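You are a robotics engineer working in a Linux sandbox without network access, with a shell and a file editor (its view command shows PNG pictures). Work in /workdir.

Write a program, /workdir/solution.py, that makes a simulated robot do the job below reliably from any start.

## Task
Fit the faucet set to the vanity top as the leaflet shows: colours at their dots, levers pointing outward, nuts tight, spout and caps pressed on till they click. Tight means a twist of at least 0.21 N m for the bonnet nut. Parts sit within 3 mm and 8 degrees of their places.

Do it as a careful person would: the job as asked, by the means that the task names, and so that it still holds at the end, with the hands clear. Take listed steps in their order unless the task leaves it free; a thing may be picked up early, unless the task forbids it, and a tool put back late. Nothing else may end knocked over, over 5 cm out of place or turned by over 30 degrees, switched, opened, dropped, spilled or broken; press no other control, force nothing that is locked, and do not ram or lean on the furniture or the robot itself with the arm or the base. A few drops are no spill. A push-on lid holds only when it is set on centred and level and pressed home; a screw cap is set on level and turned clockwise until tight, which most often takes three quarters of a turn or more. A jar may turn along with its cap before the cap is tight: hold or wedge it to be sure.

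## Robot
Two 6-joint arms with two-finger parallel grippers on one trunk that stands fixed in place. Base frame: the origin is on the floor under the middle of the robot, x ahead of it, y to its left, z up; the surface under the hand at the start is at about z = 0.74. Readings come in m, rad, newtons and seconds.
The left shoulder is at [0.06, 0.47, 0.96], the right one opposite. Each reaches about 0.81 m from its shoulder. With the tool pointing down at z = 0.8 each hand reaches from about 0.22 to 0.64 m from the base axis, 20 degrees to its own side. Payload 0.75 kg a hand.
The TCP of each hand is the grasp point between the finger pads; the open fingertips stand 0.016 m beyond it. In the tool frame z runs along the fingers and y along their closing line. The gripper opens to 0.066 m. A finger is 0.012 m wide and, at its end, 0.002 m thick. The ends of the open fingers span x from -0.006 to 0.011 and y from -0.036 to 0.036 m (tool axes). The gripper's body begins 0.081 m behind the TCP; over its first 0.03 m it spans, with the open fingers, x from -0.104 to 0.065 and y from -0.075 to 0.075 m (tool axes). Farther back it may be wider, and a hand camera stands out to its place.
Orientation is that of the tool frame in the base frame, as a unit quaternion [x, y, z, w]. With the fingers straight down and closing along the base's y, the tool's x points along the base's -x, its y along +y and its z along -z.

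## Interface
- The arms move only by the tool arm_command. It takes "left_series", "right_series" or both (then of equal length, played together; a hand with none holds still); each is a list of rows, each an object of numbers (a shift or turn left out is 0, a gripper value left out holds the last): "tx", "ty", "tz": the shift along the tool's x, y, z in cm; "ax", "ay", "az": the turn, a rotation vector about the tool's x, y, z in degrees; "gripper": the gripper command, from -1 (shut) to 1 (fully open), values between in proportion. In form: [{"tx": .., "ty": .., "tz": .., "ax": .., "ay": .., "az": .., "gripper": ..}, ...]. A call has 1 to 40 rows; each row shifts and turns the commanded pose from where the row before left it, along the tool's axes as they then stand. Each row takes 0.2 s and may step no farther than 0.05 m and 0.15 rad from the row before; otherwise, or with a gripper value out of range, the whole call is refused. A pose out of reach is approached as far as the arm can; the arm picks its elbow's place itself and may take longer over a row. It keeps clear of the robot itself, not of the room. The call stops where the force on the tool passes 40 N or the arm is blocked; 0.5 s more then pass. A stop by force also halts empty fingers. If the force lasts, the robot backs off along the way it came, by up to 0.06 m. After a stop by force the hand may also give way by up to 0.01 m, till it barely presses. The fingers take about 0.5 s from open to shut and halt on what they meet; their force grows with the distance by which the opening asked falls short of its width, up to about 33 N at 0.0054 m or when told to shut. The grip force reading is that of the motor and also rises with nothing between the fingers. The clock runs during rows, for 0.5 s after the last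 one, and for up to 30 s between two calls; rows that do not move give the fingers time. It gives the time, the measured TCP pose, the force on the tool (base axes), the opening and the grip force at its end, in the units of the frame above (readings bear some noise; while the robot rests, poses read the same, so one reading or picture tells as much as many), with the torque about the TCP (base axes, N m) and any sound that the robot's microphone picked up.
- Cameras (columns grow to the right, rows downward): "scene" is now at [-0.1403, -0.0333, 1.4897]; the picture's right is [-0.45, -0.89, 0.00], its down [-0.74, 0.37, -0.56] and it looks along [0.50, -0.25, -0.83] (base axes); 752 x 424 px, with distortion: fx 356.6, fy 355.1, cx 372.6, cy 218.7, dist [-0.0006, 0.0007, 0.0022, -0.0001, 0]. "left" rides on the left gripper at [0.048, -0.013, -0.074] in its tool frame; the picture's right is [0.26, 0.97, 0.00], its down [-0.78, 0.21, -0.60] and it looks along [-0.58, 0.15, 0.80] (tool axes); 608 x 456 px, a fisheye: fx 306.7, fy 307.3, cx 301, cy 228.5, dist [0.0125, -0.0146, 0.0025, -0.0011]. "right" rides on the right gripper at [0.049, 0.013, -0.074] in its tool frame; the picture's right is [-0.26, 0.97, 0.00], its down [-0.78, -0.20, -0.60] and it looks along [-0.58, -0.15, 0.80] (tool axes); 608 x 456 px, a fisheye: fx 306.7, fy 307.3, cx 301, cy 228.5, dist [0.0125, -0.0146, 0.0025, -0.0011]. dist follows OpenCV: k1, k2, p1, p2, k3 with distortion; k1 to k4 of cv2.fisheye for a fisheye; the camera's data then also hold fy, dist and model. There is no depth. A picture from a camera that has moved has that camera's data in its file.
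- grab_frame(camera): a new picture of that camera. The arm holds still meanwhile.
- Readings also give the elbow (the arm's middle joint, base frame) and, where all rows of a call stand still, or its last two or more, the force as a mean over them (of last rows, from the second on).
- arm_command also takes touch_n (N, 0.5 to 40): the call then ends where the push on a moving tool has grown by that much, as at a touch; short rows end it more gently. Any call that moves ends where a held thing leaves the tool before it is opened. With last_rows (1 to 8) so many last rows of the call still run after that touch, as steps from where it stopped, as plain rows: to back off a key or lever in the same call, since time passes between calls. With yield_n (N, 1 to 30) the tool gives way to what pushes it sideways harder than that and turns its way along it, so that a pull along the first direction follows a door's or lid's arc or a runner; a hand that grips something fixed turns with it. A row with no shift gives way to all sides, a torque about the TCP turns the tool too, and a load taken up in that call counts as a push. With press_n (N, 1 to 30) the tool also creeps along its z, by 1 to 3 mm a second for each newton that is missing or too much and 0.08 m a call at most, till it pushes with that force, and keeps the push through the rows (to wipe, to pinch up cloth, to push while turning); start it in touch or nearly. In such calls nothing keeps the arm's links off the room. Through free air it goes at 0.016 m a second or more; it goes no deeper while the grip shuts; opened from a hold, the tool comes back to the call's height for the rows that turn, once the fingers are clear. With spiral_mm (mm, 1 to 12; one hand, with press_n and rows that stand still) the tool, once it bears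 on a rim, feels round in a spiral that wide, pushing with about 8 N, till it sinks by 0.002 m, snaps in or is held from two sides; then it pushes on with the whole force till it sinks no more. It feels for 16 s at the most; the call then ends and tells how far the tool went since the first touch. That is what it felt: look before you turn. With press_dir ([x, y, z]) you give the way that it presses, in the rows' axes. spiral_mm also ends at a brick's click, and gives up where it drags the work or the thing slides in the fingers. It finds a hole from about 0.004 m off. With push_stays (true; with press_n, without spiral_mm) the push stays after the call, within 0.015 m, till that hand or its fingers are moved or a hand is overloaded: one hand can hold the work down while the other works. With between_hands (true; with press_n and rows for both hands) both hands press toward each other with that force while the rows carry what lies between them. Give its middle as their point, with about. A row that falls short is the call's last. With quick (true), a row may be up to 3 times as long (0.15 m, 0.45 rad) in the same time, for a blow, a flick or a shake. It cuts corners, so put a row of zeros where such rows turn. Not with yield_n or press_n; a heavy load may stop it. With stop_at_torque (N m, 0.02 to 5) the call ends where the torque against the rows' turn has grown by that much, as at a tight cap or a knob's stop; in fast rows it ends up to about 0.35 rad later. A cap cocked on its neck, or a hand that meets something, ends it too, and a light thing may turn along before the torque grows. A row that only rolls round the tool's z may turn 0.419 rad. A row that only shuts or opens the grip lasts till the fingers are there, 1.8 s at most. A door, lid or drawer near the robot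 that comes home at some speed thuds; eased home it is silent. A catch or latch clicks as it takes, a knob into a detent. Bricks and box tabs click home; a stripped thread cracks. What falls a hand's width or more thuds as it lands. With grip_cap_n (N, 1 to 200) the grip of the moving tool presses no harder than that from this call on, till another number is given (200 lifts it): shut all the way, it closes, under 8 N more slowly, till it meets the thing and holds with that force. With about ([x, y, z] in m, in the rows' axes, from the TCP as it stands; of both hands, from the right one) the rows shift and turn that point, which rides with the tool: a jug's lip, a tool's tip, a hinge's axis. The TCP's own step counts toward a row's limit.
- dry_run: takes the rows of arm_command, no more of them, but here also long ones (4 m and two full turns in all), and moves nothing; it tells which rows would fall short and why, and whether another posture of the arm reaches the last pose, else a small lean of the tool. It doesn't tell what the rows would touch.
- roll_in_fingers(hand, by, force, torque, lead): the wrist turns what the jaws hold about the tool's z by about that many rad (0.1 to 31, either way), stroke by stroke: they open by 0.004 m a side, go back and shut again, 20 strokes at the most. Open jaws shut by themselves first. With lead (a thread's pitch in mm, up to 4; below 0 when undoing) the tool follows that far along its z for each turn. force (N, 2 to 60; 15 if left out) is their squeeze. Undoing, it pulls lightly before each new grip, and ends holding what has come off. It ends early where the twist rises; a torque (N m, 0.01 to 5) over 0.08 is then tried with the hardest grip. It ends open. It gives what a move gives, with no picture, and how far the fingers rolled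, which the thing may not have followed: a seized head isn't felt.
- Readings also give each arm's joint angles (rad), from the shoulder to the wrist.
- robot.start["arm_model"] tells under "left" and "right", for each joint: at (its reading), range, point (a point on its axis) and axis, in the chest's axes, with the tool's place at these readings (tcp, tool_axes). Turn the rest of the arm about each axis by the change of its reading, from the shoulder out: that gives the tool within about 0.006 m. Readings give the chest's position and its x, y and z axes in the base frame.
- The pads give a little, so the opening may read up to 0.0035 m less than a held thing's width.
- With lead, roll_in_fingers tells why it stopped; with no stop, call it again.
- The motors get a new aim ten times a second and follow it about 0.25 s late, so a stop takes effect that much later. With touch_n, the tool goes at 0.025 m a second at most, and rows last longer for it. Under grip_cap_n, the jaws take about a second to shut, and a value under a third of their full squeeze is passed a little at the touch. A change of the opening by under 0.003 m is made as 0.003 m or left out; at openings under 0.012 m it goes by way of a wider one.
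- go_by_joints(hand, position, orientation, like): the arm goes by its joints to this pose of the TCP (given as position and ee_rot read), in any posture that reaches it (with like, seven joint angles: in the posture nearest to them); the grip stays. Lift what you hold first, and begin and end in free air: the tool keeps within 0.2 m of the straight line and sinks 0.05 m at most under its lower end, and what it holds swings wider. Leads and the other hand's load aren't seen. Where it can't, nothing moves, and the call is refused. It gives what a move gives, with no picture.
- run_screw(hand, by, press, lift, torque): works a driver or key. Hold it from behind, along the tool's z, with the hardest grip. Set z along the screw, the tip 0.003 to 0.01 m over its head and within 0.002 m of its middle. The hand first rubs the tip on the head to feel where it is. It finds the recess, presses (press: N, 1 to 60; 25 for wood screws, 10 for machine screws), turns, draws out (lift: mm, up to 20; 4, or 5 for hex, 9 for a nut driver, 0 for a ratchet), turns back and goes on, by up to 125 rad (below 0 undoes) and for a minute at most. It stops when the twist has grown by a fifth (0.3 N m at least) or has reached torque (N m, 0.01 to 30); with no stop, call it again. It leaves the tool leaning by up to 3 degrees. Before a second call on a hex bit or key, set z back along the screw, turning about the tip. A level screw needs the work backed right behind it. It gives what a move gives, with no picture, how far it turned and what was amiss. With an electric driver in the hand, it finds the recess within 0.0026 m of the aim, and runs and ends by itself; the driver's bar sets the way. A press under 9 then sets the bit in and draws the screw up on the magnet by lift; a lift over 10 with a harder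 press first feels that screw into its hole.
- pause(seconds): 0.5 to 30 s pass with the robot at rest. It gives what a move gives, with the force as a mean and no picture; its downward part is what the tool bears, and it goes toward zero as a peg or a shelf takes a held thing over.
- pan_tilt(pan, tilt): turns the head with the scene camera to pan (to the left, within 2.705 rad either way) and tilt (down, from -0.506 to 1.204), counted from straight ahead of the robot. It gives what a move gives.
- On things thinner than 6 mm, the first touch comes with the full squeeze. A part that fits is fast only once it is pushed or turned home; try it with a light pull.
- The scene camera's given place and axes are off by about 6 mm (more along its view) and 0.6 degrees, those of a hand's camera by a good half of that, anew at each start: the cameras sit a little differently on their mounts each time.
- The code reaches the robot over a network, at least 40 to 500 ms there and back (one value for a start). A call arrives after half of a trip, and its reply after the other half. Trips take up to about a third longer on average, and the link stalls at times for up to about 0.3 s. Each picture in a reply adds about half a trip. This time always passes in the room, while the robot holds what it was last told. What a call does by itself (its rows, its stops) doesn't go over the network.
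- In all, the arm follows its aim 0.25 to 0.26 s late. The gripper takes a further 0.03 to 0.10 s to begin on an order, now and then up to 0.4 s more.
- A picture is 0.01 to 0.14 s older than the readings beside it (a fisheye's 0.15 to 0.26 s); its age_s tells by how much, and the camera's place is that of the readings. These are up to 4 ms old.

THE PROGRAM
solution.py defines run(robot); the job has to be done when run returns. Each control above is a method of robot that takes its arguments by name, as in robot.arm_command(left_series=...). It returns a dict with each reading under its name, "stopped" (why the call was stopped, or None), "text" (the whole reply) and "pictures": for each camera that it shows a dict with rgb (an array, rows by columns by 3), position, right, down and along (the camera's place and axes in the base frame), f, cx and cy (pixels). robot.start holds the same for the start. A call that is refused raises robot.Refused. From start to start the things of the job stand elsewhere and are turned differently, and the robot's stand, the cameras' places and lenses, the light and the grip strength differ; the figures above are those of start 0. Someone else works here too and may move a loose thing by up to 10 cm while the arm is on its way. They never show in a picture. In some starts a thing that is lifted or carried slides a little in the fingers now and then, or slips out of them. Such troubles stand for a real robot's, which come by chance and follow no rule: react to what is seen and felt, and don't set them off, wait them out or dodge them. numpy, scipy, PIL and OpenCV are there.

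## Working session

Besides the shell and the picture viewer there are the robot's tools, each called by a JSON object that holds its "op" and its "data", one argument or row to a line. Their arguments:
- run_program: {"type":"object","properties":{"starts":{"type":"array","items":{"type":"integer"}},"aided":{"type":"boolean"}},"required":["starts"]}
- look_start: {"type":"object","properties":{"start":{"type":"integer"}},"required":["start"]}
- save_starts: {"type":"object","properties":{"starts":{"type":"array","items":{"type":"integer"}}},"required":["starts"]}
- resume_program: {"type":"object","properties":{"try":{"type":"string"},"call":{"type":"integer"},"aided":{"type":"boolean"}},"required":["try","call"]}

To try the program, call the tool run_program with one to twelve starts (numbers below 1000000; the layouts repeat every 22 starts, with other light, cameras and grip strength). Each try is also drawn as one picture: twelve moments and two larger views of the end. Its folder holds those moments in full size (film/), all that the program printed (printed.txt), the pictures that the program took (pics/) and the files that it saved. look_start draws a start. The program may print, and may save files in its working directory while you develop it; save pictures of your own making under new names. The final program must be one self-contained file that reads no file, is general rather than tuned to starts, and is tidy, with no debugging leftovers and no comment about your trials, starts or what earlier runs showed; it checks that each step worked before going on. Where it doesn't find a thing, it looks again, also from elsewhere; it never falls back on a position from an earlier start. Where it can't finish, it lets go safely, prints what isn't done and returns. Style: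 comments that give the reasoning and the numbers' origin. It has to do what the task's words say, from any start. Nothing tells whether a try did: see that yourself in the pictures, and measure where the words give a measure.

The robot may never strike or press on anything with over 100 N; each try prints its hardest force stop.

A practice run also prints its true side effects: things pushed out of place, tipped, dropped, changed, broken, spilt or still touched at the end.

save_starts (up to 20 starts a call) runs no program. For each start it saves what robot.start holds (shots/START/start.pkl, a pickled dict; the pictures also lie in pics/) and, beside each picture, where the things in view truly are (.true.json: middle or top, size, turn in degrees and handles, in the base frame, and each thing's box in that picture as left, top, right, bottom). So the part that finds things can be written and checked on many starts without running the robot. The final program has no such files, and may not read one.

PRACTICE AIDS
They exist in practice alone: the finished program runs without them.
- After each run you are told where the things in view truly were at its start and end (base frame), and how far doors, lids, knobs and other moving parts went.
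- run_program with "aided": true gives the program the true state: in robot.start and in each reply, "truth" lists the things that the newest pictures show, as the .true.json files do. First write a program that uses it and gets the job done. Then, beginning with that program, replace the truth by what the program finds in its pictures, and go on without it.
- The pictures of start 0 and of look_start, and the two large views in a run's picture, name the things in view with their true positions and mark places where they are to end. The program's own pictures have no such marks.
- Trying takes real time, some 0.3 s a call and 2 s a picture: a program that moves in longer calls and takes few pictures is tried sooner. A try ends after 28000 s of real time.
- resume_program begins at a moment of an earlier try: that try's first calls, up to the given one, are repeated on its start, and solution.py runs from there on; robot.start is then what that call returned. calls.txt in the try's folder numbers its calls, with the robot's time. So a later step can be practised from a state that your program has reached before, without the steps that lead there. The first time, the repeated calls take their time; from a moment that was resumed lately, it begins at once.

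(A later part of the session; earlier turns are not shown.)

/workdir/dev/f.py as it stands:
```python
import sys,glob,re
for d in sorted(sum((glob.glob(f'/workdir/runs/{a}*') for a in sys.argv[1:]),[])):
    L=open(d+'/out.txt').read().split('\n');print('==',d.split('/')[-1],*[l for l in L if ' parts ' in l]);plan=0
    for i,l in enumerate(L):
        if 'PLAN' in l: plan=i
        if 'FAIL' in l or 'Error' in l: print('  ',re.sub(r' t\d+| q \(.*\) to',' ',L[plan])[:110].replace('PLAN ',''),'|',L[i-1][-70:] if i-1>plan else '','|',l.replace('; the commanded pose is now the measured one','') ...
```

{"op": "run_program", "data": {
  "starts": [122,123,124,125,126,127,128,129,130,131,136,137],
  "aided": true
}}

```text
start 122: the program ran to its end; ended at 1777 s after 937 calls; force stops 0; side effects: none; picture: runs/034_start122/film.png
truly, at the start (base frame, m): red-banded cartridge middle [0.565, -0.164, 0.782], turned -81.0 degrees; handle bell middle [0.446, 0.003, 0.763], turned -108.0 degrees; faucet lever middle [0.477, -0.632, 0.766], turned -86.0 degrees; blue-banded cartridge middle [0.547, -0.045, 0.782], turned -81.0 degrees; handle bell middle [0.38, -0.724, 0.763], turned -94.0 degrees; faucet lever middle [0.557, -0.627, 0.766], turned -86.0 degrees; base ring middle [0.372, -0.09, 0.744], turned -59.0 degrees; base ring middle [0.259, -0.59, 0.744], turned -69.0 degrees; base ring middle [0.33, 0.017, 0.744], turned -67.0 degrees; seal sleeve middle [0.255, -0.048, 0.749], turned -120.0 degrees; lift pin middle [0.556, -0.105, 0.79], turned -81.0 degrees; drain stopper middle [0.425, -0.826, 0.762], turned -75.0 degrees; bonnet nut middle [0.46, -0.103, 0.749], turned -67.0 degrees; red index cap middle [0.249, -0.686,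 0.747], turned -78.0 degrees; bonnet nut middle [0.36, -0.633, 0.749], turned -100.0 degrees; blue index cap middle [0.392, 0.117, 0.747], turned -88.0 degrees
truly, at the end (base frame, m): red-banded cartridge middle [0.478, -0.248, 0.867], turned -61.0 degrees; handle bell middle [0.478, -0.248, 0.856], turned -124.0 degrees; faucet lever middle [0.478, -0.218, 0.887], turned 91.0 degrees; blue-banded cartridge middle [0.478, -0.451, 0.867], turned -105.0 degrees; handle bell middle [0.478, -0.452, 0.856], turned -49.0 degrees; faucet lever middle [0.478, -0.481, 0.887], turned -90.0 degrees; base ring middle [0.479, -0.248, 0.829], turned -120.0 degrees; base ring middle [0.479, -0.451, 0.829], turned 6.0 degrees; base ring middle [0.478, -0.351, 0.829], turned -114.0 degrees; seal sleeve middle [0.478, -0.35, 0.839], turned 104.0 degrees; lift pin middle [0.516, -0.351, 0.869], turned -74.0 degrees; drain stopper middle [0.36, -0.351, 0.77], turned -1.0 degrees; bonnet nut middle [0.478, -0.249, 0.853], turned 34.0 degrees; red index cap middle [0.478, -0.248, 0.902], turned -4.0 degrees; blue index cap middle [0.478, -0.451, 0.902], turned -148.0 degrees; faucet spout middle [0.44, -0.35, 0.904], turned -90.0 degrees

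start 123: the program ran to its end; ended at 1835 s after 1042 calls; force stops 0; side effects: none; picture: runs/034_start123/film.png
truly, at the start (base frame, m): red-banded cartridge middle [0.541, 0.033, 0.782], turned -116.0 degrees; handle bell middle [0.434, 0.126, 0.763], turned -87.0 degrees; faucet lever middle [0.572, -0.541, 0.766], turned -87.0 degrees; blue-banded cartridge middle [0.594, 0.141, 0.782], turned -116.0 degrees; handle bell middle [0.446, -0.618, 0.763], turned -69.0 degrees; faucet lever middle [0.652, -0.536, 0.766], turned -87.0 degrees; base ring middle [0.367, 0.041, 0.744], turned -112.0 degrees; base ring middle [0.292, 0.151, 0.744], turned -70.0 degrees; seal sleeve middle [0.279, -0.006, 0.749], turned -88.0 degrees; lift pin middle [0.568, 0.087, 0.79], turned -116.0 degrees; drain stopper middle [0.255, -0.674, 0.762], turned -95.0 degrees; bonnet nut middle [0.455, 0.022, 0.749], turned -93.0 degrees; red index cap middle [0.354, -0.631, 0.747], turned -76.0 degrees; bonnet nut middle [0.433, -0.524, 0.749], turned -114.0 degrees; blue index cap middle [0.359, 0.214, 0.747], turned -110.0 degrees; faucet spout middle [0.619, -0.638, 0.829], turned -87.0 degrees
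truly, at the end (base frame, m): handle bell middle [0.478, -0.148, 0.856], turned -100.0 degrees; faucet lever middle [0.477, -0.119, 0.887], turned 90.0 degrees; handle bell middle [0.478, -0.351, 0.856], turned -8.0 degrees; faucet lever middle [0.478, -0.381, 0.887], turned -89.0 degrees; base ring middle [0.477, -0.149, 0.829], turned -142.0 degrees; base ring middle [0.478, -0.351, 0.829], turned -180.0 degrees; base ring middle [0.478, -0.249, 0.829], turned -131.0 degrees; lift pin middle [0.519, -0.25, 0.869], turned -89.0 degrees; drain stopper middle [0.36, -0.249, 0.77], turned -21.0 degrees; red index cap middle [0.477, -0.148, 0.902], turned -16.0 degrees; blue index cap middle [0.478, -0.352, 0.902], turned -139.0 degrees; faucet spout middle [0.44, -0.25, 0.904], turned -89.0 degrees

start 124: the program ran to its end; ended at 2510 s after 1190 calls; force stops 0; side effects: none; picture: runs/034_start124/film.png
truly, at the start (base frame, m): red-banded cartridge middle [0.62, 0.084, 0.782], turned -90.0 degrees; handle bell middle [0.508, 0.154, 0.763], turned -118.0 degrees; faucet lever middle [0.609, -0.522, 0.766], turned -97.0 degrees; blue-banded cartridge middle [0.621, 0.204, 0.782], turned -90.0 degrees; faucet lever middle [0.688, -0.532, 0.766], turned -97.0 degrees; base ring middle [0.435, 0.039, 0.744], turned -104.0 degrees; base ring middle [0.301, -0.515, 0.744], turned -100.0 degrees; base ring middle [0.396, 0.131, 0.744], turned -74.0 degrees; seal sleeve middle [0.326, 0.166, 0.749], turned -68.0 degrees; lift pin middle [0.62, 0.144, 0.79], turned -90.0 degrees; drain stopper middle [0.491, -0.63, 0.762], turned -73.0 degrees; bonnet nut middle [0.517, 0.06, 0.749], turned -80.0 degrees; red index cap middle [0.298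, -0.606, 0.747], turned -76.0 degrees; bonnet nut middle [0.405, -0.526, 0.749], turned -56.0 degrees; blue index cap middle [0.397, 0.241, 0.747], turned -73.0 degrees; faucet spout middle [0.639, -0.626, 0.829], turned -97.0 degrees
truly, at the end (base frame, m): handle bell middle [0.528, -0.099, 0.856], turned -134.0 degrees; faucet lever middle [0.527, -0.069, 0.887], turned 90.0 degrees; handle bell middle [0.528, -0.301, 0.856], turned -19.0 degrees; faucet lever middle [0.528, -0.332, 0.887], turned -89.0 degrees; base ring middle [0.528, -0.098, 0.829], turned -90.0 degrees; base ring middle [0.528, -0.302, 0.829], turned -70.0 degrees; base ring middle [0.527, -0.2, 0.829], turned -117.0 degrees; lift pin middle [0.567, -0.2, 0.869], turned -119.0 degrees; drain stopper middle [0.41, -0.2, 0.77], turned -12.0 degrees; red index cap middle [0.527, -0.099, 0.902], turned 74.0 degrees; blue index cap middle [0.528, -0.301, 0.902], turned -148.0 degrees; faucet spout middle [0.49, -0.2, 0.904], turned -90.0 degrees

start 125: the program ran to its end; ended at 2037 s after 987 calls; force stops 0; side effects: none; picture: runs/034_start125/film.png
truly, at the start (base frame, m): red-banded cartridge middle [0.531, 0.065, 0.782], turned -88.0 degrees; handle bell middle [0.439, 0.104, 0.763], turned -129.0 degrees; faucet lever middle [0.561, -0.551, 0.766], turned -117.0 degrees; blue-banded cartridge middle [0.527, 0.185, 0.782], turned -88.0 degrees; handle bell middle [0.415, -0.611, 0.763], turned -100.0 degrees; faucet lever middle [0.632, -0.588, 0.766], turned -117.0 degrees; base ring middle [0.339, -0.001, 0.744], turned -126.0 degrees; base ring middle [0.251, -0.552, 0.744], turned -77.0 degrees; base ring middle [0.338, 0.12, 0.744],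 turned -56.0 degrees; seal sleeve middle [0.231, 0.11, 0.749], turned -85.0 degrees; lift pin middle [0.529, 0.125, 0.79], turned -88.0 degrees; drain stopper middle [0.342, -0.666, 0.762], turned -92.0 degrees; bonnet nut middle [0.421, -0.004, 0.749], turned -121.0 degrees; red index cap middle [0.269, -0.623, 0.747], turned -110.0 degrees; blue index cap middle [0.42, 0.188, 0.747], turned -104.0 degrees; faucet spout middle [0.552, -0.659, 0.829], turned -117.0 degrees
truly, at the end (base frame, m): handle bell middle [0.478, -0.148, 0.856], turned -145.0 degrees; faucet lever middle [0.477, -0.118, 0.887], turned 91.0 degrees; handle bell middle [0.478, -0.351, 0.856], turned -26.0 degrees; faucet lever middle [0.477, -0.381, 0.887], turned -91.0 degrees; base ring middle [0.478, -0.148, 0.829], turned 99.0 degrees; base ring middle [0.478, -0.351, 0.829], turned -48.0 degrees; base ring middle [0.478, -0.249, 0.829], turned -83.0 degrees; lift pin middle [0.517, -0.251, 0.869], turned -46.0 degrees; drain stopper middle [0.359, -0.249, 0.77], turned -17.0 degrees; red index cap middle [0.478, -0.148, 0.902], turned -35.0 degrees; blue index cap middle [0.478, -0.351, 0.902], turned -179.0 degrees; faucet spout middle [0.44, -0.25, 0.904], turned -89.0 degrees; peg board middle [0.574, -0.605, 0.766], turned -116.0 degrees

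start 126: the program ran to its end; ended at 1892 s after 961 calls; force stops 0; side effects: none; picture: runs/034_start126/film.png
truly, at the start (base frame, m): handle bell middle [0.449, 0.011, 0.763], turned -77.0 degrees; faucet lever middle [0.554, -0.653, 0.766], turned -110.0 degrees; blue-banded cartridge middle [0.559, -0.049, 0.782], turned -76.0 degrees; handle bell middle [0.428, -0.585, 0.763], turned -98.0 degrees; faucet lever middle [0.629, -0.68, 0.766], turned -110.0 degrees; base ring middle [0.333, -0.086, 0.744], turned -117.0 degrees; base ring middle [0.311, -0.652, 0.744], turned -62.0 degrees; base ring middle [0.322, 0.072, 0.744], turned -90.0 degrees; seal sleeve middle [0.263, -0.011, 0.749], turned -83.0 degrees; lift pin middle [0.573, -0.107, 0.79], turned -76.0 degrees; drain stopper middle [0.422, -0.671, 0.762], turned -77.0 degrees; bonnet nut middle [0.425, -0.079, 0.749], turned -59.0 degrees; red index cap middle [0.35, -0.747, 0.747], turned -128.0 degrees; blue index cap middle [0.476, -0.047, 0.747], turned -65.0 degrees; faucet spout middle [0.56, -0.761, 0.829], turned -110.0 degrees; drilled block middle [0.573, -0.107, 0.754], turned -76.0 degrees
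truly, at the end (base frame, m): red-banded cartridge middle [0.478, -0.249, 0.867], turned -60.0 degrees; handle bell middle [0.479, -0.248, 0.856], turned -92.0 degrees; faucet lever middle [0.478, -0.219, 0.887], turned 90.0 degrees; blue-banded cartridge middle [0.478, -0.452, 0.867], turned -105.0 degrees; handle bell middle [0.478, -0.452, 0.856], turned -9.0 degrees; faucet lever middle [0.479, -0.482, 0.887], turned -89.0 degrees; base ring middle [0.478, -0.248, 0.829], turned -176.0 degrees; base ring middle [0.479, -0.451, 0.829], turned -32.0 degrees; base ring middle [0.478, -0.351, 0.829], turned -134.0 degrees; seal sleeve middle [0.479, -0.35, 0.839], turned -65.0 degrees; lift pin middle [0.518, -0.349, 0.869], turned -88.0 degrees; drain stopper middle [0.36, -0.351, 0.77], turned -47.0 degrees; bonnet nut middle [0.478, -0.248, 0.853], turned -54.0 degrees; blue index cap middle [0.478, -0.452, 0.902], turned -110.0 degrees; faucet spout middle [0.44, -0.35, 0.904], turned -90.0 degrees

start 127: the program ran to its end; ended at 1993 s after 1041 calls; force stops 0; side effects: none; picture: runs/034_start127/film.png
truly, at the start (base frame, m): red-banded cartridge middle [0.589, 0.063, 0.782], turned -85.0 degrees; handle bell middle [0.43, 0.101, 0.763], turned -106.0 degrees; faucet lever middle [0.495, -0.555, 0.766], turned -95.0 degrees; blue-banded cartridge middle [0.578, 0.183, 0.782], turned -85.0 degrees; handle bell middle [0.358, -0.597, 0.763], turned -95.0 degrees; faucet lever middle [0.575, -0.562, 0.766], turned -95.0 degrees; base ring middle [0.286, 0.014, 0.744], turned -91.0 degrees; base ring middle [0.292, -0.513, 0.744], turned -92.0 degrees; base ring middle [0.345, 0.106, 0.744], turned -111.0 degrees;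 seal sleeve middle [0.235, 0.107, 0.749], turned -93.0 degrees; lift pin middle [0.583, 0.123, 0.79], turned -85.0 degrees; drain stopper middle [0.374, -0.7, 0.762], turned -64.0 degrees; bonnet nut middle [0.4, 0.005, 0.749], turned -70.0 degrees; red index cap middle [0.233, -0.65, 0.747], turned -97.0 degrees; blue index cap middle [0.365, 0.22, 0.747], turned -76.0 degrees; faucet spout middle [0.529, -0.658, 0.829], turned -95.0 degrees
truly, at the end (base frame, m): handle bell middle [0.478, -0.148, 0.856], turned -121.0 degrees; faucet lever middle [0.477, -0.118, 0.887], turned 90.0 degrees; handle bell middle [0.478, -0.351, 0.856], turned -50.0 degrees; faucet lever middle [0.478, -0.381, 0.887], turned -88.0 degrees; base ring middle [0.479, -0.148, 0.829], turned 44.0 degrees; base ring middle [0.479, -0.351, 0.829], turned 12.0 degrees; base ring middle [0.478, -0.251, 0.829], turned -139.0 degrees; lift pin middle [0.517, -0.25, 0.869], turned -165.0 degrees; drain stopper middle [0.361, -0.249, 0.77], turned 12.0 degrees; red index cap middle [0.477, -0.148, 0.902], turned 10.0 degrees; blue index cap middle [0.478, -0.351, 0.902], turned -121.0 degrees; faucet spout middle [0.44, -0.25, 0.904], turned -89.0 degrees; peg board middle [0.532, -0.598, 0.766], turned -95.0 degrees

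start 128: the program ran to its end; ended at 1815 s after 1043 calls; force stops 0; side effects: none; picture: runs/034_start128/film.png
truly, at the start (base frame, m): red-banded cartridge middle [0.532, -0.11, 0.782], turned -76.0 degrees; handle bell middle [0.411, 0.004, 0.763], turned -67.0 degrees; faucet lever middle [0.525, -0.682, 0.766], turned -116.0 degrees; blue-banded cartridge middle [0.503, 0.006, 0.782], turned -76.0 degrees; handle bell middle [0.361, -0.726, 0.763], turned -85.0 degrees; faucet lever middle [0.596, -0.717, 0.766], turned -116.0 degrees; base ring middle [0.313, -0.096, 0.744], turned -105.0 degrees; base ring middle [0.278, -0.61, 0.744], turned -81.0 degrees; base ring middle [0.287, 0.05, 0.744], turned -102.0 degrees; seal sleeve middle [0.262, -0.033, 0.749], turned -75.0 degrees; lift pin middle [0.518, -0.052, 0.79], turned -76.0 degrees; drain stopper middle [0.337, -0.814, 0.762], turned -119.0 degrees; bonnet nut middle [0.423, -0.108, 0.749], turned -110.0 degrees; red index cap middle [0.255, -0.767, 0.747], turned -67.0 degrees; bonnet nut middle [0.367, -0.62, 0.749], turned -75.0 degrees; blue index cap middle [0.382, 0.068, 0.747], turned -95.0 degrees
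truly, at the end (base frame, m): red-banded cartridge middle [0.477, -0.249, 0.867], turned -120.0 degrees; handle bell middle [0.478, -0.248, 0.856], turned -97.0 degrees; faucet lever middle [0.478, -0.219, 0.887], turned 89.0 degrees; blue-banded cartridge middle [0.478, -0.452, 0.867], turned -105.0 degrees; handle bell middle [0.478, -0.451, 0.856], turned -24.0 degrees; faucet lever middle [0.478, -0.482, 0.887], turned -89.0 degrees; base ring middle [0.478, -0.249, 0.829], turned -165.0 degrees; base ring middle [0.479, -0.451, 0.829], turned 9.0 degrees; base ring middle [0.479, -0.35, 0.829], turned -161.0 degrees; seal sleeve middle [0.478, -0.35, 0.839], turned -60.0 degrees; lift pin middle [0.517, -0.35, 0.869], turned -106.0 degrees; drain stopper middle [0.359, -0.35, 0.77], turned -43.0 degrees; bonnet nut middle [0.478, -0.248, 0.853], turned 179.0 degrees; red index cap middle [0.478, -0.249, 0.902], turned 21.0 degrees; blue index cap middle [0.478, -0.452, 0.902], turned -155.0 degrees; faucet spout middle [0.44, -0.35, 0.904], turned -90.0 degrees

start 129: the program ran to its end; ended at 1793 s after 986 calls; force stops 0; side effects: none; picture: runs/034_start129/film.png
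truly, at the start (base frame, m): red-banded cartridge middle [0.577, -0.014, 0.782], turned -61.0 degrees; handle bell middle [0.433, 0.028, 0.763], turned -95.0 degrees; faucet lever middle [0.589, -0.639, 0.766], turned -123.0 degrees; blue-banded cartridge middle [0.518, 0.091, 0.782], turned -61.0 degrees; handle bell middle [0.435, -0.748, 0.763], turned -58.0 degrees; faucet lever middle [0.656, -0.683, 0.766], turned -123.0 degrees; base ring middle [0.353, -0.115, 0.744], turned -108.0 degrees; base ring middle [0.296, -0.632, 0.744], turned -66.0 degrees; base ring middle [0.313, 0.04, 0.744], turned -101.0 degrees; seal sleeve middle [0.236, -0.034, 0.749], turned -114.0 degrees; lift pin middle [0.547, 0.038, 0.79], turned -61.0 degrees; drain stopper middle [0.302, -0.79, 0.762], turned -87.0 degrees; bonnet nut middle [0.435, -0.076, 0.749], turned -97.0 degrees; red index cap middle [0.245, -0.71, 0.747], turned -73.0 degrees; bonnet nut middle [0.408, -0.621, 0.749], turned -127.0 degrees; blue index cap middle [0.373, 0.027, 0.747], turned -59.0 degrees
truly, at the end (base frame, m): handle bell middle [0.478, -0.248, 0.856], turned -126.0 degrees; faucet lever middle [0.477, -0.219, 0.887], turned 90.0 degrees; blue-banded cartridge middle [0.478, -0.451, 0.867], turned -167.0 degrees; handle bell middle [0.479, -0.451, 0.856], turned -28.0 degrees; faucet lever middle [0.48, -0.481, 0.887], turned -87.0 degrees; base ring middle [0.478, -0.248, 0.829], turned 163.0 degrees; base ring middle [0.479, -0.452, 0.829], turned 8.0 degrees; base ring middle [0.478, -0.35, 0.829], turned -118.0 degrees; seal sleeve middle [0.478, -0.349, 0.839], turned 91.0 degrees; lift pin middle [0.516, -0.349, 0.869], turned -74.0 degrees; drain stopper middle [0.361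, -0.349, 0.77], turned -28.0 degrees; bonnet nut middle [0.478, -0.248, 0.853], turned -116.0 degrees; red index cap middle [0.478, -0.249, 0.902], turned 2.0 degrees; blue index cap middle [0.478, -0.451, 0.902], turned -119.0 degrees; faucet spout middle [0.44, -0.35, 0.904], turned -90.0 degrees

start 130: the program ran to its end; ended at 1324 s after 678 calls; force stops 0; side effects: none; picture: runs/034_start130/film.png
truly, at the start (base frame, m): red-banded cartridge middle [0.559, -0.027, 0.782], turned -101.0 degrees; handle bell middle [0.443, -0.033, 0.763], turned -112.0 degrees; faucet lever middle [0.459, -0.617, 0.766], turned -72.0 degrees; blue-banded cartridge middle [0.581, 0.091, 0.782], turned -101.0 degrees; handle bell middle [0.357, -0.651, 0.763], turned -98.0 degrees; faucet lever middle [0.535, -0.592, 0.766], turned -72.0 degrees; base ring middle [0.213, -0.03, 0.744], turned -86.0 degrees; base ring middle [0.294, -0.56, 0.744], turned -95.0 degrees; base ring middle [0.353, 0.069, 0.744], turned -84.0 degrees; seal sleeve middle [0.251, 0.041, 0.749], turned -107.0 degrees; lift pin middle [0.57, 0.032, 0.79], turned -101.0 degrees; drain stopper middle [0.282, -0.671, 0.762], turned -92.0 degrees; bonnet nut middle [0.358, -0.001, 0.749], turned -70.0 degrees; red index cap middle [0.219, -0.665, 0.747], turned -112.0 degrees; blue index cap middle [0.452, 0.104, 0.747], turned -105.0 degrees; faucet spout middle [0.53, -0.699, 0.829], turned -72.0 degrees
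truly, at the end (base frame, m): red-banded cartridge middle [0.428, -0.198, 0.867], turned -106.0 degrees; handle bell middle [0.443, -0.033, 0.763], turned -112.0 degrees; faucet lever middle [0.459, -0.617, 0.766], turned -72.0 degrees; blue-banded cartridge middle [0.428, -0.402, 0.867], turned 164.0 degrees; handle bell middle [0.357, -0.651, 0.763], turned -98.0 degrees; faucet lever middle [0.535, -0.592, 0.766], turned -72.0 degrees; base ring middle [0.429, -0.198, 0.829], turned 112.0 degrees; base ring middle [0.429, -0.402, 0.829], turned 9.0 degrees; base ring middle [0.429, -0.3, 0.829], turned -114.0 degrees; seal sleeve middle [0.176, 0.035, 0.749], turned -113.0 degrees; lift pin middle [0.568, 0.032, 0.79], turned -100.0 degrees; drain stopper middle [0.282, -0.671, 0.762], turned -92.0 degrees; bonnet nut middle [0.428, -0.198, 0.853], turned -100.0 degrees; red index cap middle [0.219, -0.665, 0.747], turned -112.0 degrees; bonnet nut middle [0.428, -0.402, 0.853], turned -107.0 degrees; blue index cap middle [0.452, 0.104, 0.747], turned -105.0 degrees

start 131: the program ran to its end; ended at 1953 s after 1059 calls; force stops 0; side effects: none; picture: runs/034_start131/film.png
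truly, at the start (base frame, m): red-banded cartridge middle [0.558, -0.007, 0.782], turned -101.0 degrees; handle bell middle [0.41, 0.13, 0.763], turned -97.0 degrees; faucet lever middle [0.545, -0.568, 0.766], turned -107.0 degrees; blue-banded cartridge middle [0.581, 0.111, 0.782], turned -101.0 degrees; handle bell middle [0.367, -0.596, 0.763], turned -83.0 degrees; faucet lever middle [0.621, -0.592, 0.766], turned -107.0 degrees; base ring middle [0.307, 0.015, 0.744], turned -58.0 degrees; base ring middle [0.284, -0.562, 0.744], turned -73.0 degrees; base ring middle [0.313, 0.164, 0.744], turned -119.0 degrees; seal sleeve middle [0.239, 0.051, 0.749], turned -91.0 degrees; lift pin middle [0.569, 0.052, 0.79], turned -101.0 degrees; drain stopper middle [0.254, -0.711, 0.762], turned -94.0 degrees; bonnet nut middle [0.448, 0.041, 0.749], turned -103.0 degrees; red index cap middle [0.344, -0.662, 0.747], turned -104.0 degrees; blue index cap middle [0.523, 0.194, 0.747], turned -68.0 degrees; faucet spout middle [0.556, -0.676, 0.829], turned -107.0 degrees
truly, at the end (base frame, m): handle bell middle [0.478, -0.148, 0.856], turned -97.0 degrees; faucet lever middle [0.477, -0.119, 0.887], turned 90.0 degrees; handle bell middle [0.478, -0.351, 0.856], turned -17.0 degrees; faucet lever middle [0.477, -0.381, 0.887], turned -91.0 degrees; base ring middle [0.479, -0.149, 0.829], turned -44.0 degrees; base ring middle [0.479, -0.352, 0.829], turned -43.0 degrees; base ring middle [0.479, -0.251, 0.829], turned -142.0 degrees; seal sleeve middle [0.478, -0.249, 0.839], turned 135.0 degrees; lift pin middle [0.517, -0.249, 0.869], turned -45.0 degrees; drain stopper middle [0.36, -0.25, 0.77], turned -20.0 degrees; red index cap middle [0.477, -0.149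, 0.902], turned -29.0 degrees; blue index cap middle [0.478, -0.351, 0.902], turned -173.0 degrees; faucet spout middle [0.44, -0.251, 0.904], turned -89.0 degrees

start 136: the program ran to its end; ended at 2433 s after 1321 calls; force stops 1, the hardest at 40 N; side effects: none; picture: runs/034_start136/film.png
truly, at the start (base frame, m): red-banded cartridge middle [0.618, 0.078, 0.782], turned -120.0 degrees; handle bell middle [0.523, 0.13, 0.763], turned -76.0 degrees; faucet lever middle [0.65, -0.556, 0.766], turned -86.0 degrees; blue-banded cartridge middle [0.677, 0.182, 0.782], turned -120.0 degrees; handle bell middle [0.531, -0.5, 0.763], turned -96.0 degrees; faucet lever middle [0.73, -0.551, 0.766], turned -86.0 degrees; base ring middle [0.441, -0.012, 0.744], turned -81.0 degrees; base ring middle [0.454, -0.503, 0.744], turned -94.0 degrees; base ring middle [0.429, 0.091, 0.744], turned -55.0 degrees; seal sleeve middle [0.339, 0.084, 0.749], turned -113.0 degrees; lift pin middle [0.648, 0.13, 0.79], turned -120.0 degrees; drain stopper middle [0.471, -0.634, 0.762], turned -106.0 degrees; bonnet nut middle [0.517, 0.005, 0.749], turned -90.0 degrees; red index cap middle [0.366, -0.527, 0.747], turned -84.0 degrees; bonnet nut middle [0.386, -0.48, 0.749], turned -76.0 degrees; blue index cap middle [0.445, 0.19, 0.747], turned -64.0 degrees
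truly, at the end (base frame, m): handle bell middle [0.578, -0.149, 0.856], turned -136.0 degrees; faucet lever middle [0.579, -0.119, 0.887], turned 88.0 degrees; handle bell middle [0.578, -0.352, 0.856], turned 98.0 degrees; faucet lever middle [0.579, -0.382, 0.887], turned -88.0 degrees; base ring middle [0.578, -0.148, 0.829], turned -157.0 degrees; base ring middle [0.579, -0.352, 0.829], turned -171.0 degrees; base ring middle [0.578, -0.25, 0.829], turned -130.0 degrees; lift pin middle [0.618, -0.251, 0.869], turned 59.0 degrees; drain stopper middle [0.46, -0.249, 0.77], turned -61.0 degrees; red index cap middle [0.578, -0.149, 0.902], turned -114.0 degrees; blue index cap middle [0.578, -0.352, 0.902], turned -139.0 degrees; faucet spout middle [0.54, -0.25, 0.904], turned -90.0 degrees

start 137: the program ran to its end; ended at 2225 s after 1220 calls; force stops 0; side effects: none; picture: runs/034_start137/film.png
truly, at the start (base frame, m): red-banded cartridge middle [0.525, 0.124, 0.782], turned -81.0 degrees; handle bell middle [0.414, 0.229, 0.763], turned -95.0 degrees; faucet lever middle [0.524, -0.441, 0.766], turned -85.0 degrees; blue-banded cartridge middle [0.506, 0.243, 0.782], turned -81.0 degrees; handle bell middle [0.433, -0.549, 0.763], turned -111.0 degrees; faucet lever middle [0.604, -0.434, 0.766], turned -85.0 degrees; base ring middle [0.333, 0.094, 0.744], turned -87.0 degrees; base ring middle [0.267, -0.453, 0.744], turned -95.0 degrees; base ring middle [0.272, 0.241, 0.744], turned -90.0 degrees; seal sleeve middle [0.24, 0.108, 0.749], turned -125.0 degrees; lift pin middle [0.515, 0.184, 0.79], turned -81.0 degrees; drain stopper middle [0.332, -0.623, 0.762], turned -112.0 degrees; bonnet nut middle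 [0.399, 0.138, 0.749], turned -59.0 degrees; red index cap middle [0.36, -0.536, 0.747], turned -65.0 degrees; bonnet nut middle [0.357, -0.394, 0.749], turned -118.0 degrees; blue index cap middle [0.313, 0.168, 0.747], turned -110.0 degrees
truly, at the end (base frame, m): handle bell middle [0.477, -0.048, 0.856], turned -139.0 degrees; faucet lever middle [0.478, -0.019, 0.887], turned 90.0 degrees; handle bell middle [0.478, -0.252, 0.856], turned -36.0 degrees; faucet lever middle [0.478, -0.282, 0.887], turned -89.0 degrees; base ring middle [0.478, -0.049, 0.829], turned -65.0 degrees; base ring middle [0.479, -0.252, 0.829], turned -79.0 degrees; base ring middle [0.479, -0.15, 0.829], turned -136.0 degrees; lift pin middle [0.517, -0.149, 0.869], turned -44.0 degrees; drain stopper middle [0.36, -0.15, 0.77], turned -52.0 degrees; red index cap middle [0.478, -0.049, 0.902], turned -80.0 degrees; blue index cap middle [0.478, -0.252, 0.902], turned -155.0 degrees; faucet spout middle [0.44, -0.15, 0.904], turned -90.0 degrees; peg board middle [0.567, -0.477, 0.766], turned -85.0 degrees
```

```bash
cd /workdir; python3 dev/f.py 034 | cut -c1-230; tail -n 32 runs/034_start130/out.txt | cut -c1-200
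```

```text
== 034_start122 19 parts [ 0.47 -0.36  0.83]
   282 bonnet nut (347 -640 740) cost (0.2)  right g0 tilt 0/0  (468 -459 849) | 285   sight bonnet nut 0.03/1.00 (11.0 4.4 0.2) | 285  the bonnet nut is not where it was
== 034_start123 19 parts [ 0.48 -0.25  0.83]
== 034_start124 19 parts [ 0.53 -0.2   0.83]
== 034_start125 19 parts [ 0.48 -0.25  0.83]
== 034_start126 19 parts [ 0.48 -0.35  0.83]
   697 lever (641 -647 758) cost (1.4)  right g0 tilt 0/-20  (478 -447 879) | 753   sits (2.4 0.9 -1.3) (0.0 3.6 4.4) | 753  the lever does not sit right
== 034_start127 19 parts [ 0.48 -0.24  0.83]
   509 base ring (283 19 740) cost (0.5)  right g0 tilt -8/0  (477 -143 825) | 512   sight base ring 0.10/1.00 (0.9 -10.6 -1.1) | 512  the base ring is not where it was
== 034_start128 19 parts [ 0.48 -0.35  0.83]
   687 lever (611 -690 758) cost (1.4)  right g0 tilt 0/-20  (479 -452 879) | 810   sits (2.8 -0.0 -2.4) (-0.6 4.3 5.3) | 810  the lever does not sit right
   973 spout (554 -808 758) cost (0.4)  right g0 tilt 16/0  (479 -351 837) | 982   ease (-0.1 0.1 0.1)2 984   shut 26.8 of 27.0 32.6 | 985  the spout slipped out of the fingers
== 034_start129 19 parts [ 0.48 -0.35  0.83]
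== 034_start130 19 parts [ 0.43 -0.3   0.83]
   589 seal sleeve (249 41 740) cost (0.4)  right g0 tilt 8/0  (426 -301 830) | 592   sight seal sleeve 0.12/1.00 (-8.2 -6.7 0.1) | 592  the seal sleeve is not where it was
   606 seal sleeve (174 35 740) cost (inf)   |  | 606  the seal sleeve lies where no hand can grip it
   618 seal sleeve (174 35 740) cost (inf)   |  | 618  the seal sleeve lies where no hand can grip it
   630 seal sleeve (174 35 740) cost (inf)   |  | 630  the seal sleeve lies where no hand can grip it
   642 seal sleeve (174 35 740) cost (inf)   |  | 642  the seal sleeve lies where no hand can grip it
   654 seal sleeve (174 35 740) cost (inf)   |  | 654  the seal sleeve lies where no hand can grip it
   666 seal sleeve (174 35 740) cost (inf)   |  | 666  the seal sleeve lies where no hand can grip it
   678 seal sleeve (174 35 740) cost (inf)   |   File "/workdir/src/m_job.py", line 417, in persist |     trace('FAIL', trouble)
   678 seal sleeve (174 35 740) cost (inf)   |   File "<string>", line 15, in trace | RuntimeError: too many: the seal sleeve lies where no hand can grip it
== 034_start131 19 parts [ 0.48 -0.25  0.83]
   738 handle bell (369 -592 740) cost (0.2)  right g0 tilt 0/0  (479 -347 833) | 741   sight handle bell 0.07/1.00 (8.7 -5.7 0.2) | 741  the handle bell is not where it was
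== 034_start136 19 parts [ 0.57 -0.26  0.83]
   592 base ring (436 -16 740) cost (3.2)  left g0 tilt 16/0  (315 16 740) | 596   sight base ring 0.12/1.00 (4.2 -6.2 2.4) | 596  the base ring is not where it was
   1280 spout (728 -659 758) cost (1.9)  right g0 tilt 40/0  (573 -256 837) | 1289   ease (0.1 -0.6 0.9)1 1291   shut 27.0 of 27.0 29.6 | 1294  the right in row 7 (right hand): the force on the tool passed its limit at 40 N (the r
== 034_start137 19 parts [ 0.48 -0.15  0.83]
   587 base ring (333 96 740) cost (2.5)  left g0 tilt 8/0  (359 23 825) | 597   ease (1.1 -0.4 0.5)1 600   shut 52.8 of 52.8 2.9 | 602  the base ring slipped out of the fingers
674   vanity 0.00/0.00 (-0.0 0.0 0.0)
676   vanity 0.12/0.32 (0.0 -0.2 0.3)
678   vanity 0.00/0.00 (-0.0 0.0 0.0)
678   hunt seal sleeve 0.00/0.67(174 35 748 1) 0.00/0.66(174 35 749 0) 0.00/0.40(179 34 752 90)
678   sight seal sleeve 0.57/1.00 (-0.4 0.3 -0.1)
678   sight seal sleeve 0.57/1.00 (0.3 -0.1 -0.2)
678   sight seal sleeve 0.76/1.00 (-0.3 -0.4 0.4)
678 PLAN seal sleeve (174 35 740) cost (inf) t103 
678 PLAN seal sleeve (174 35 740) cost (inf) t104 
678 PLAN seal sleeve (174 35 740) cost (inf) t106 
678   fail
Traceback (most recent call last):
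  File "/workdir/src/m_job.py", line 391, in place
    self.set_on(self.fetch(part, goal))
                ~~~~~~~~~~^^^^^^^^^^^^
  File "/workdir/src/m_job.py", line 262, in fetch
    carry = Planner(self.scene, part, goal, self.misses).next_carry()
  File "/workdir/src/k_plan.py", line 200, in next_carry
    raise Astray(self.part, self.part.middle, 'lies where no hand can grip it')   # or it was seen amiss
    ^^^^^^^^^^^^^^^^^^^^^^^^^^^^^^^^^^^^^^^^^^^^^^^^^^^^^^^^^^^^^^^^^^^^^^^^^^^
<run_path>.Astray: the seal sleeve lies where no hand can grip it

During handling of the above exception, another exception occurred:

Traceback (most recent call last):
  File "/workdir/src/m_job.py", line 447, in fit
    part = self.persist(self.place, kind, home)
  File "/workdir/src/m_job.py", line 417, in persist
    trace('FAIL', trouble)
    ~~~~~^^^^^^^^^^^^^^^^^
  File "<string>", line 15, in trace
RuntimeError: too many: the seal sleeve lies where no hand can grip it
```

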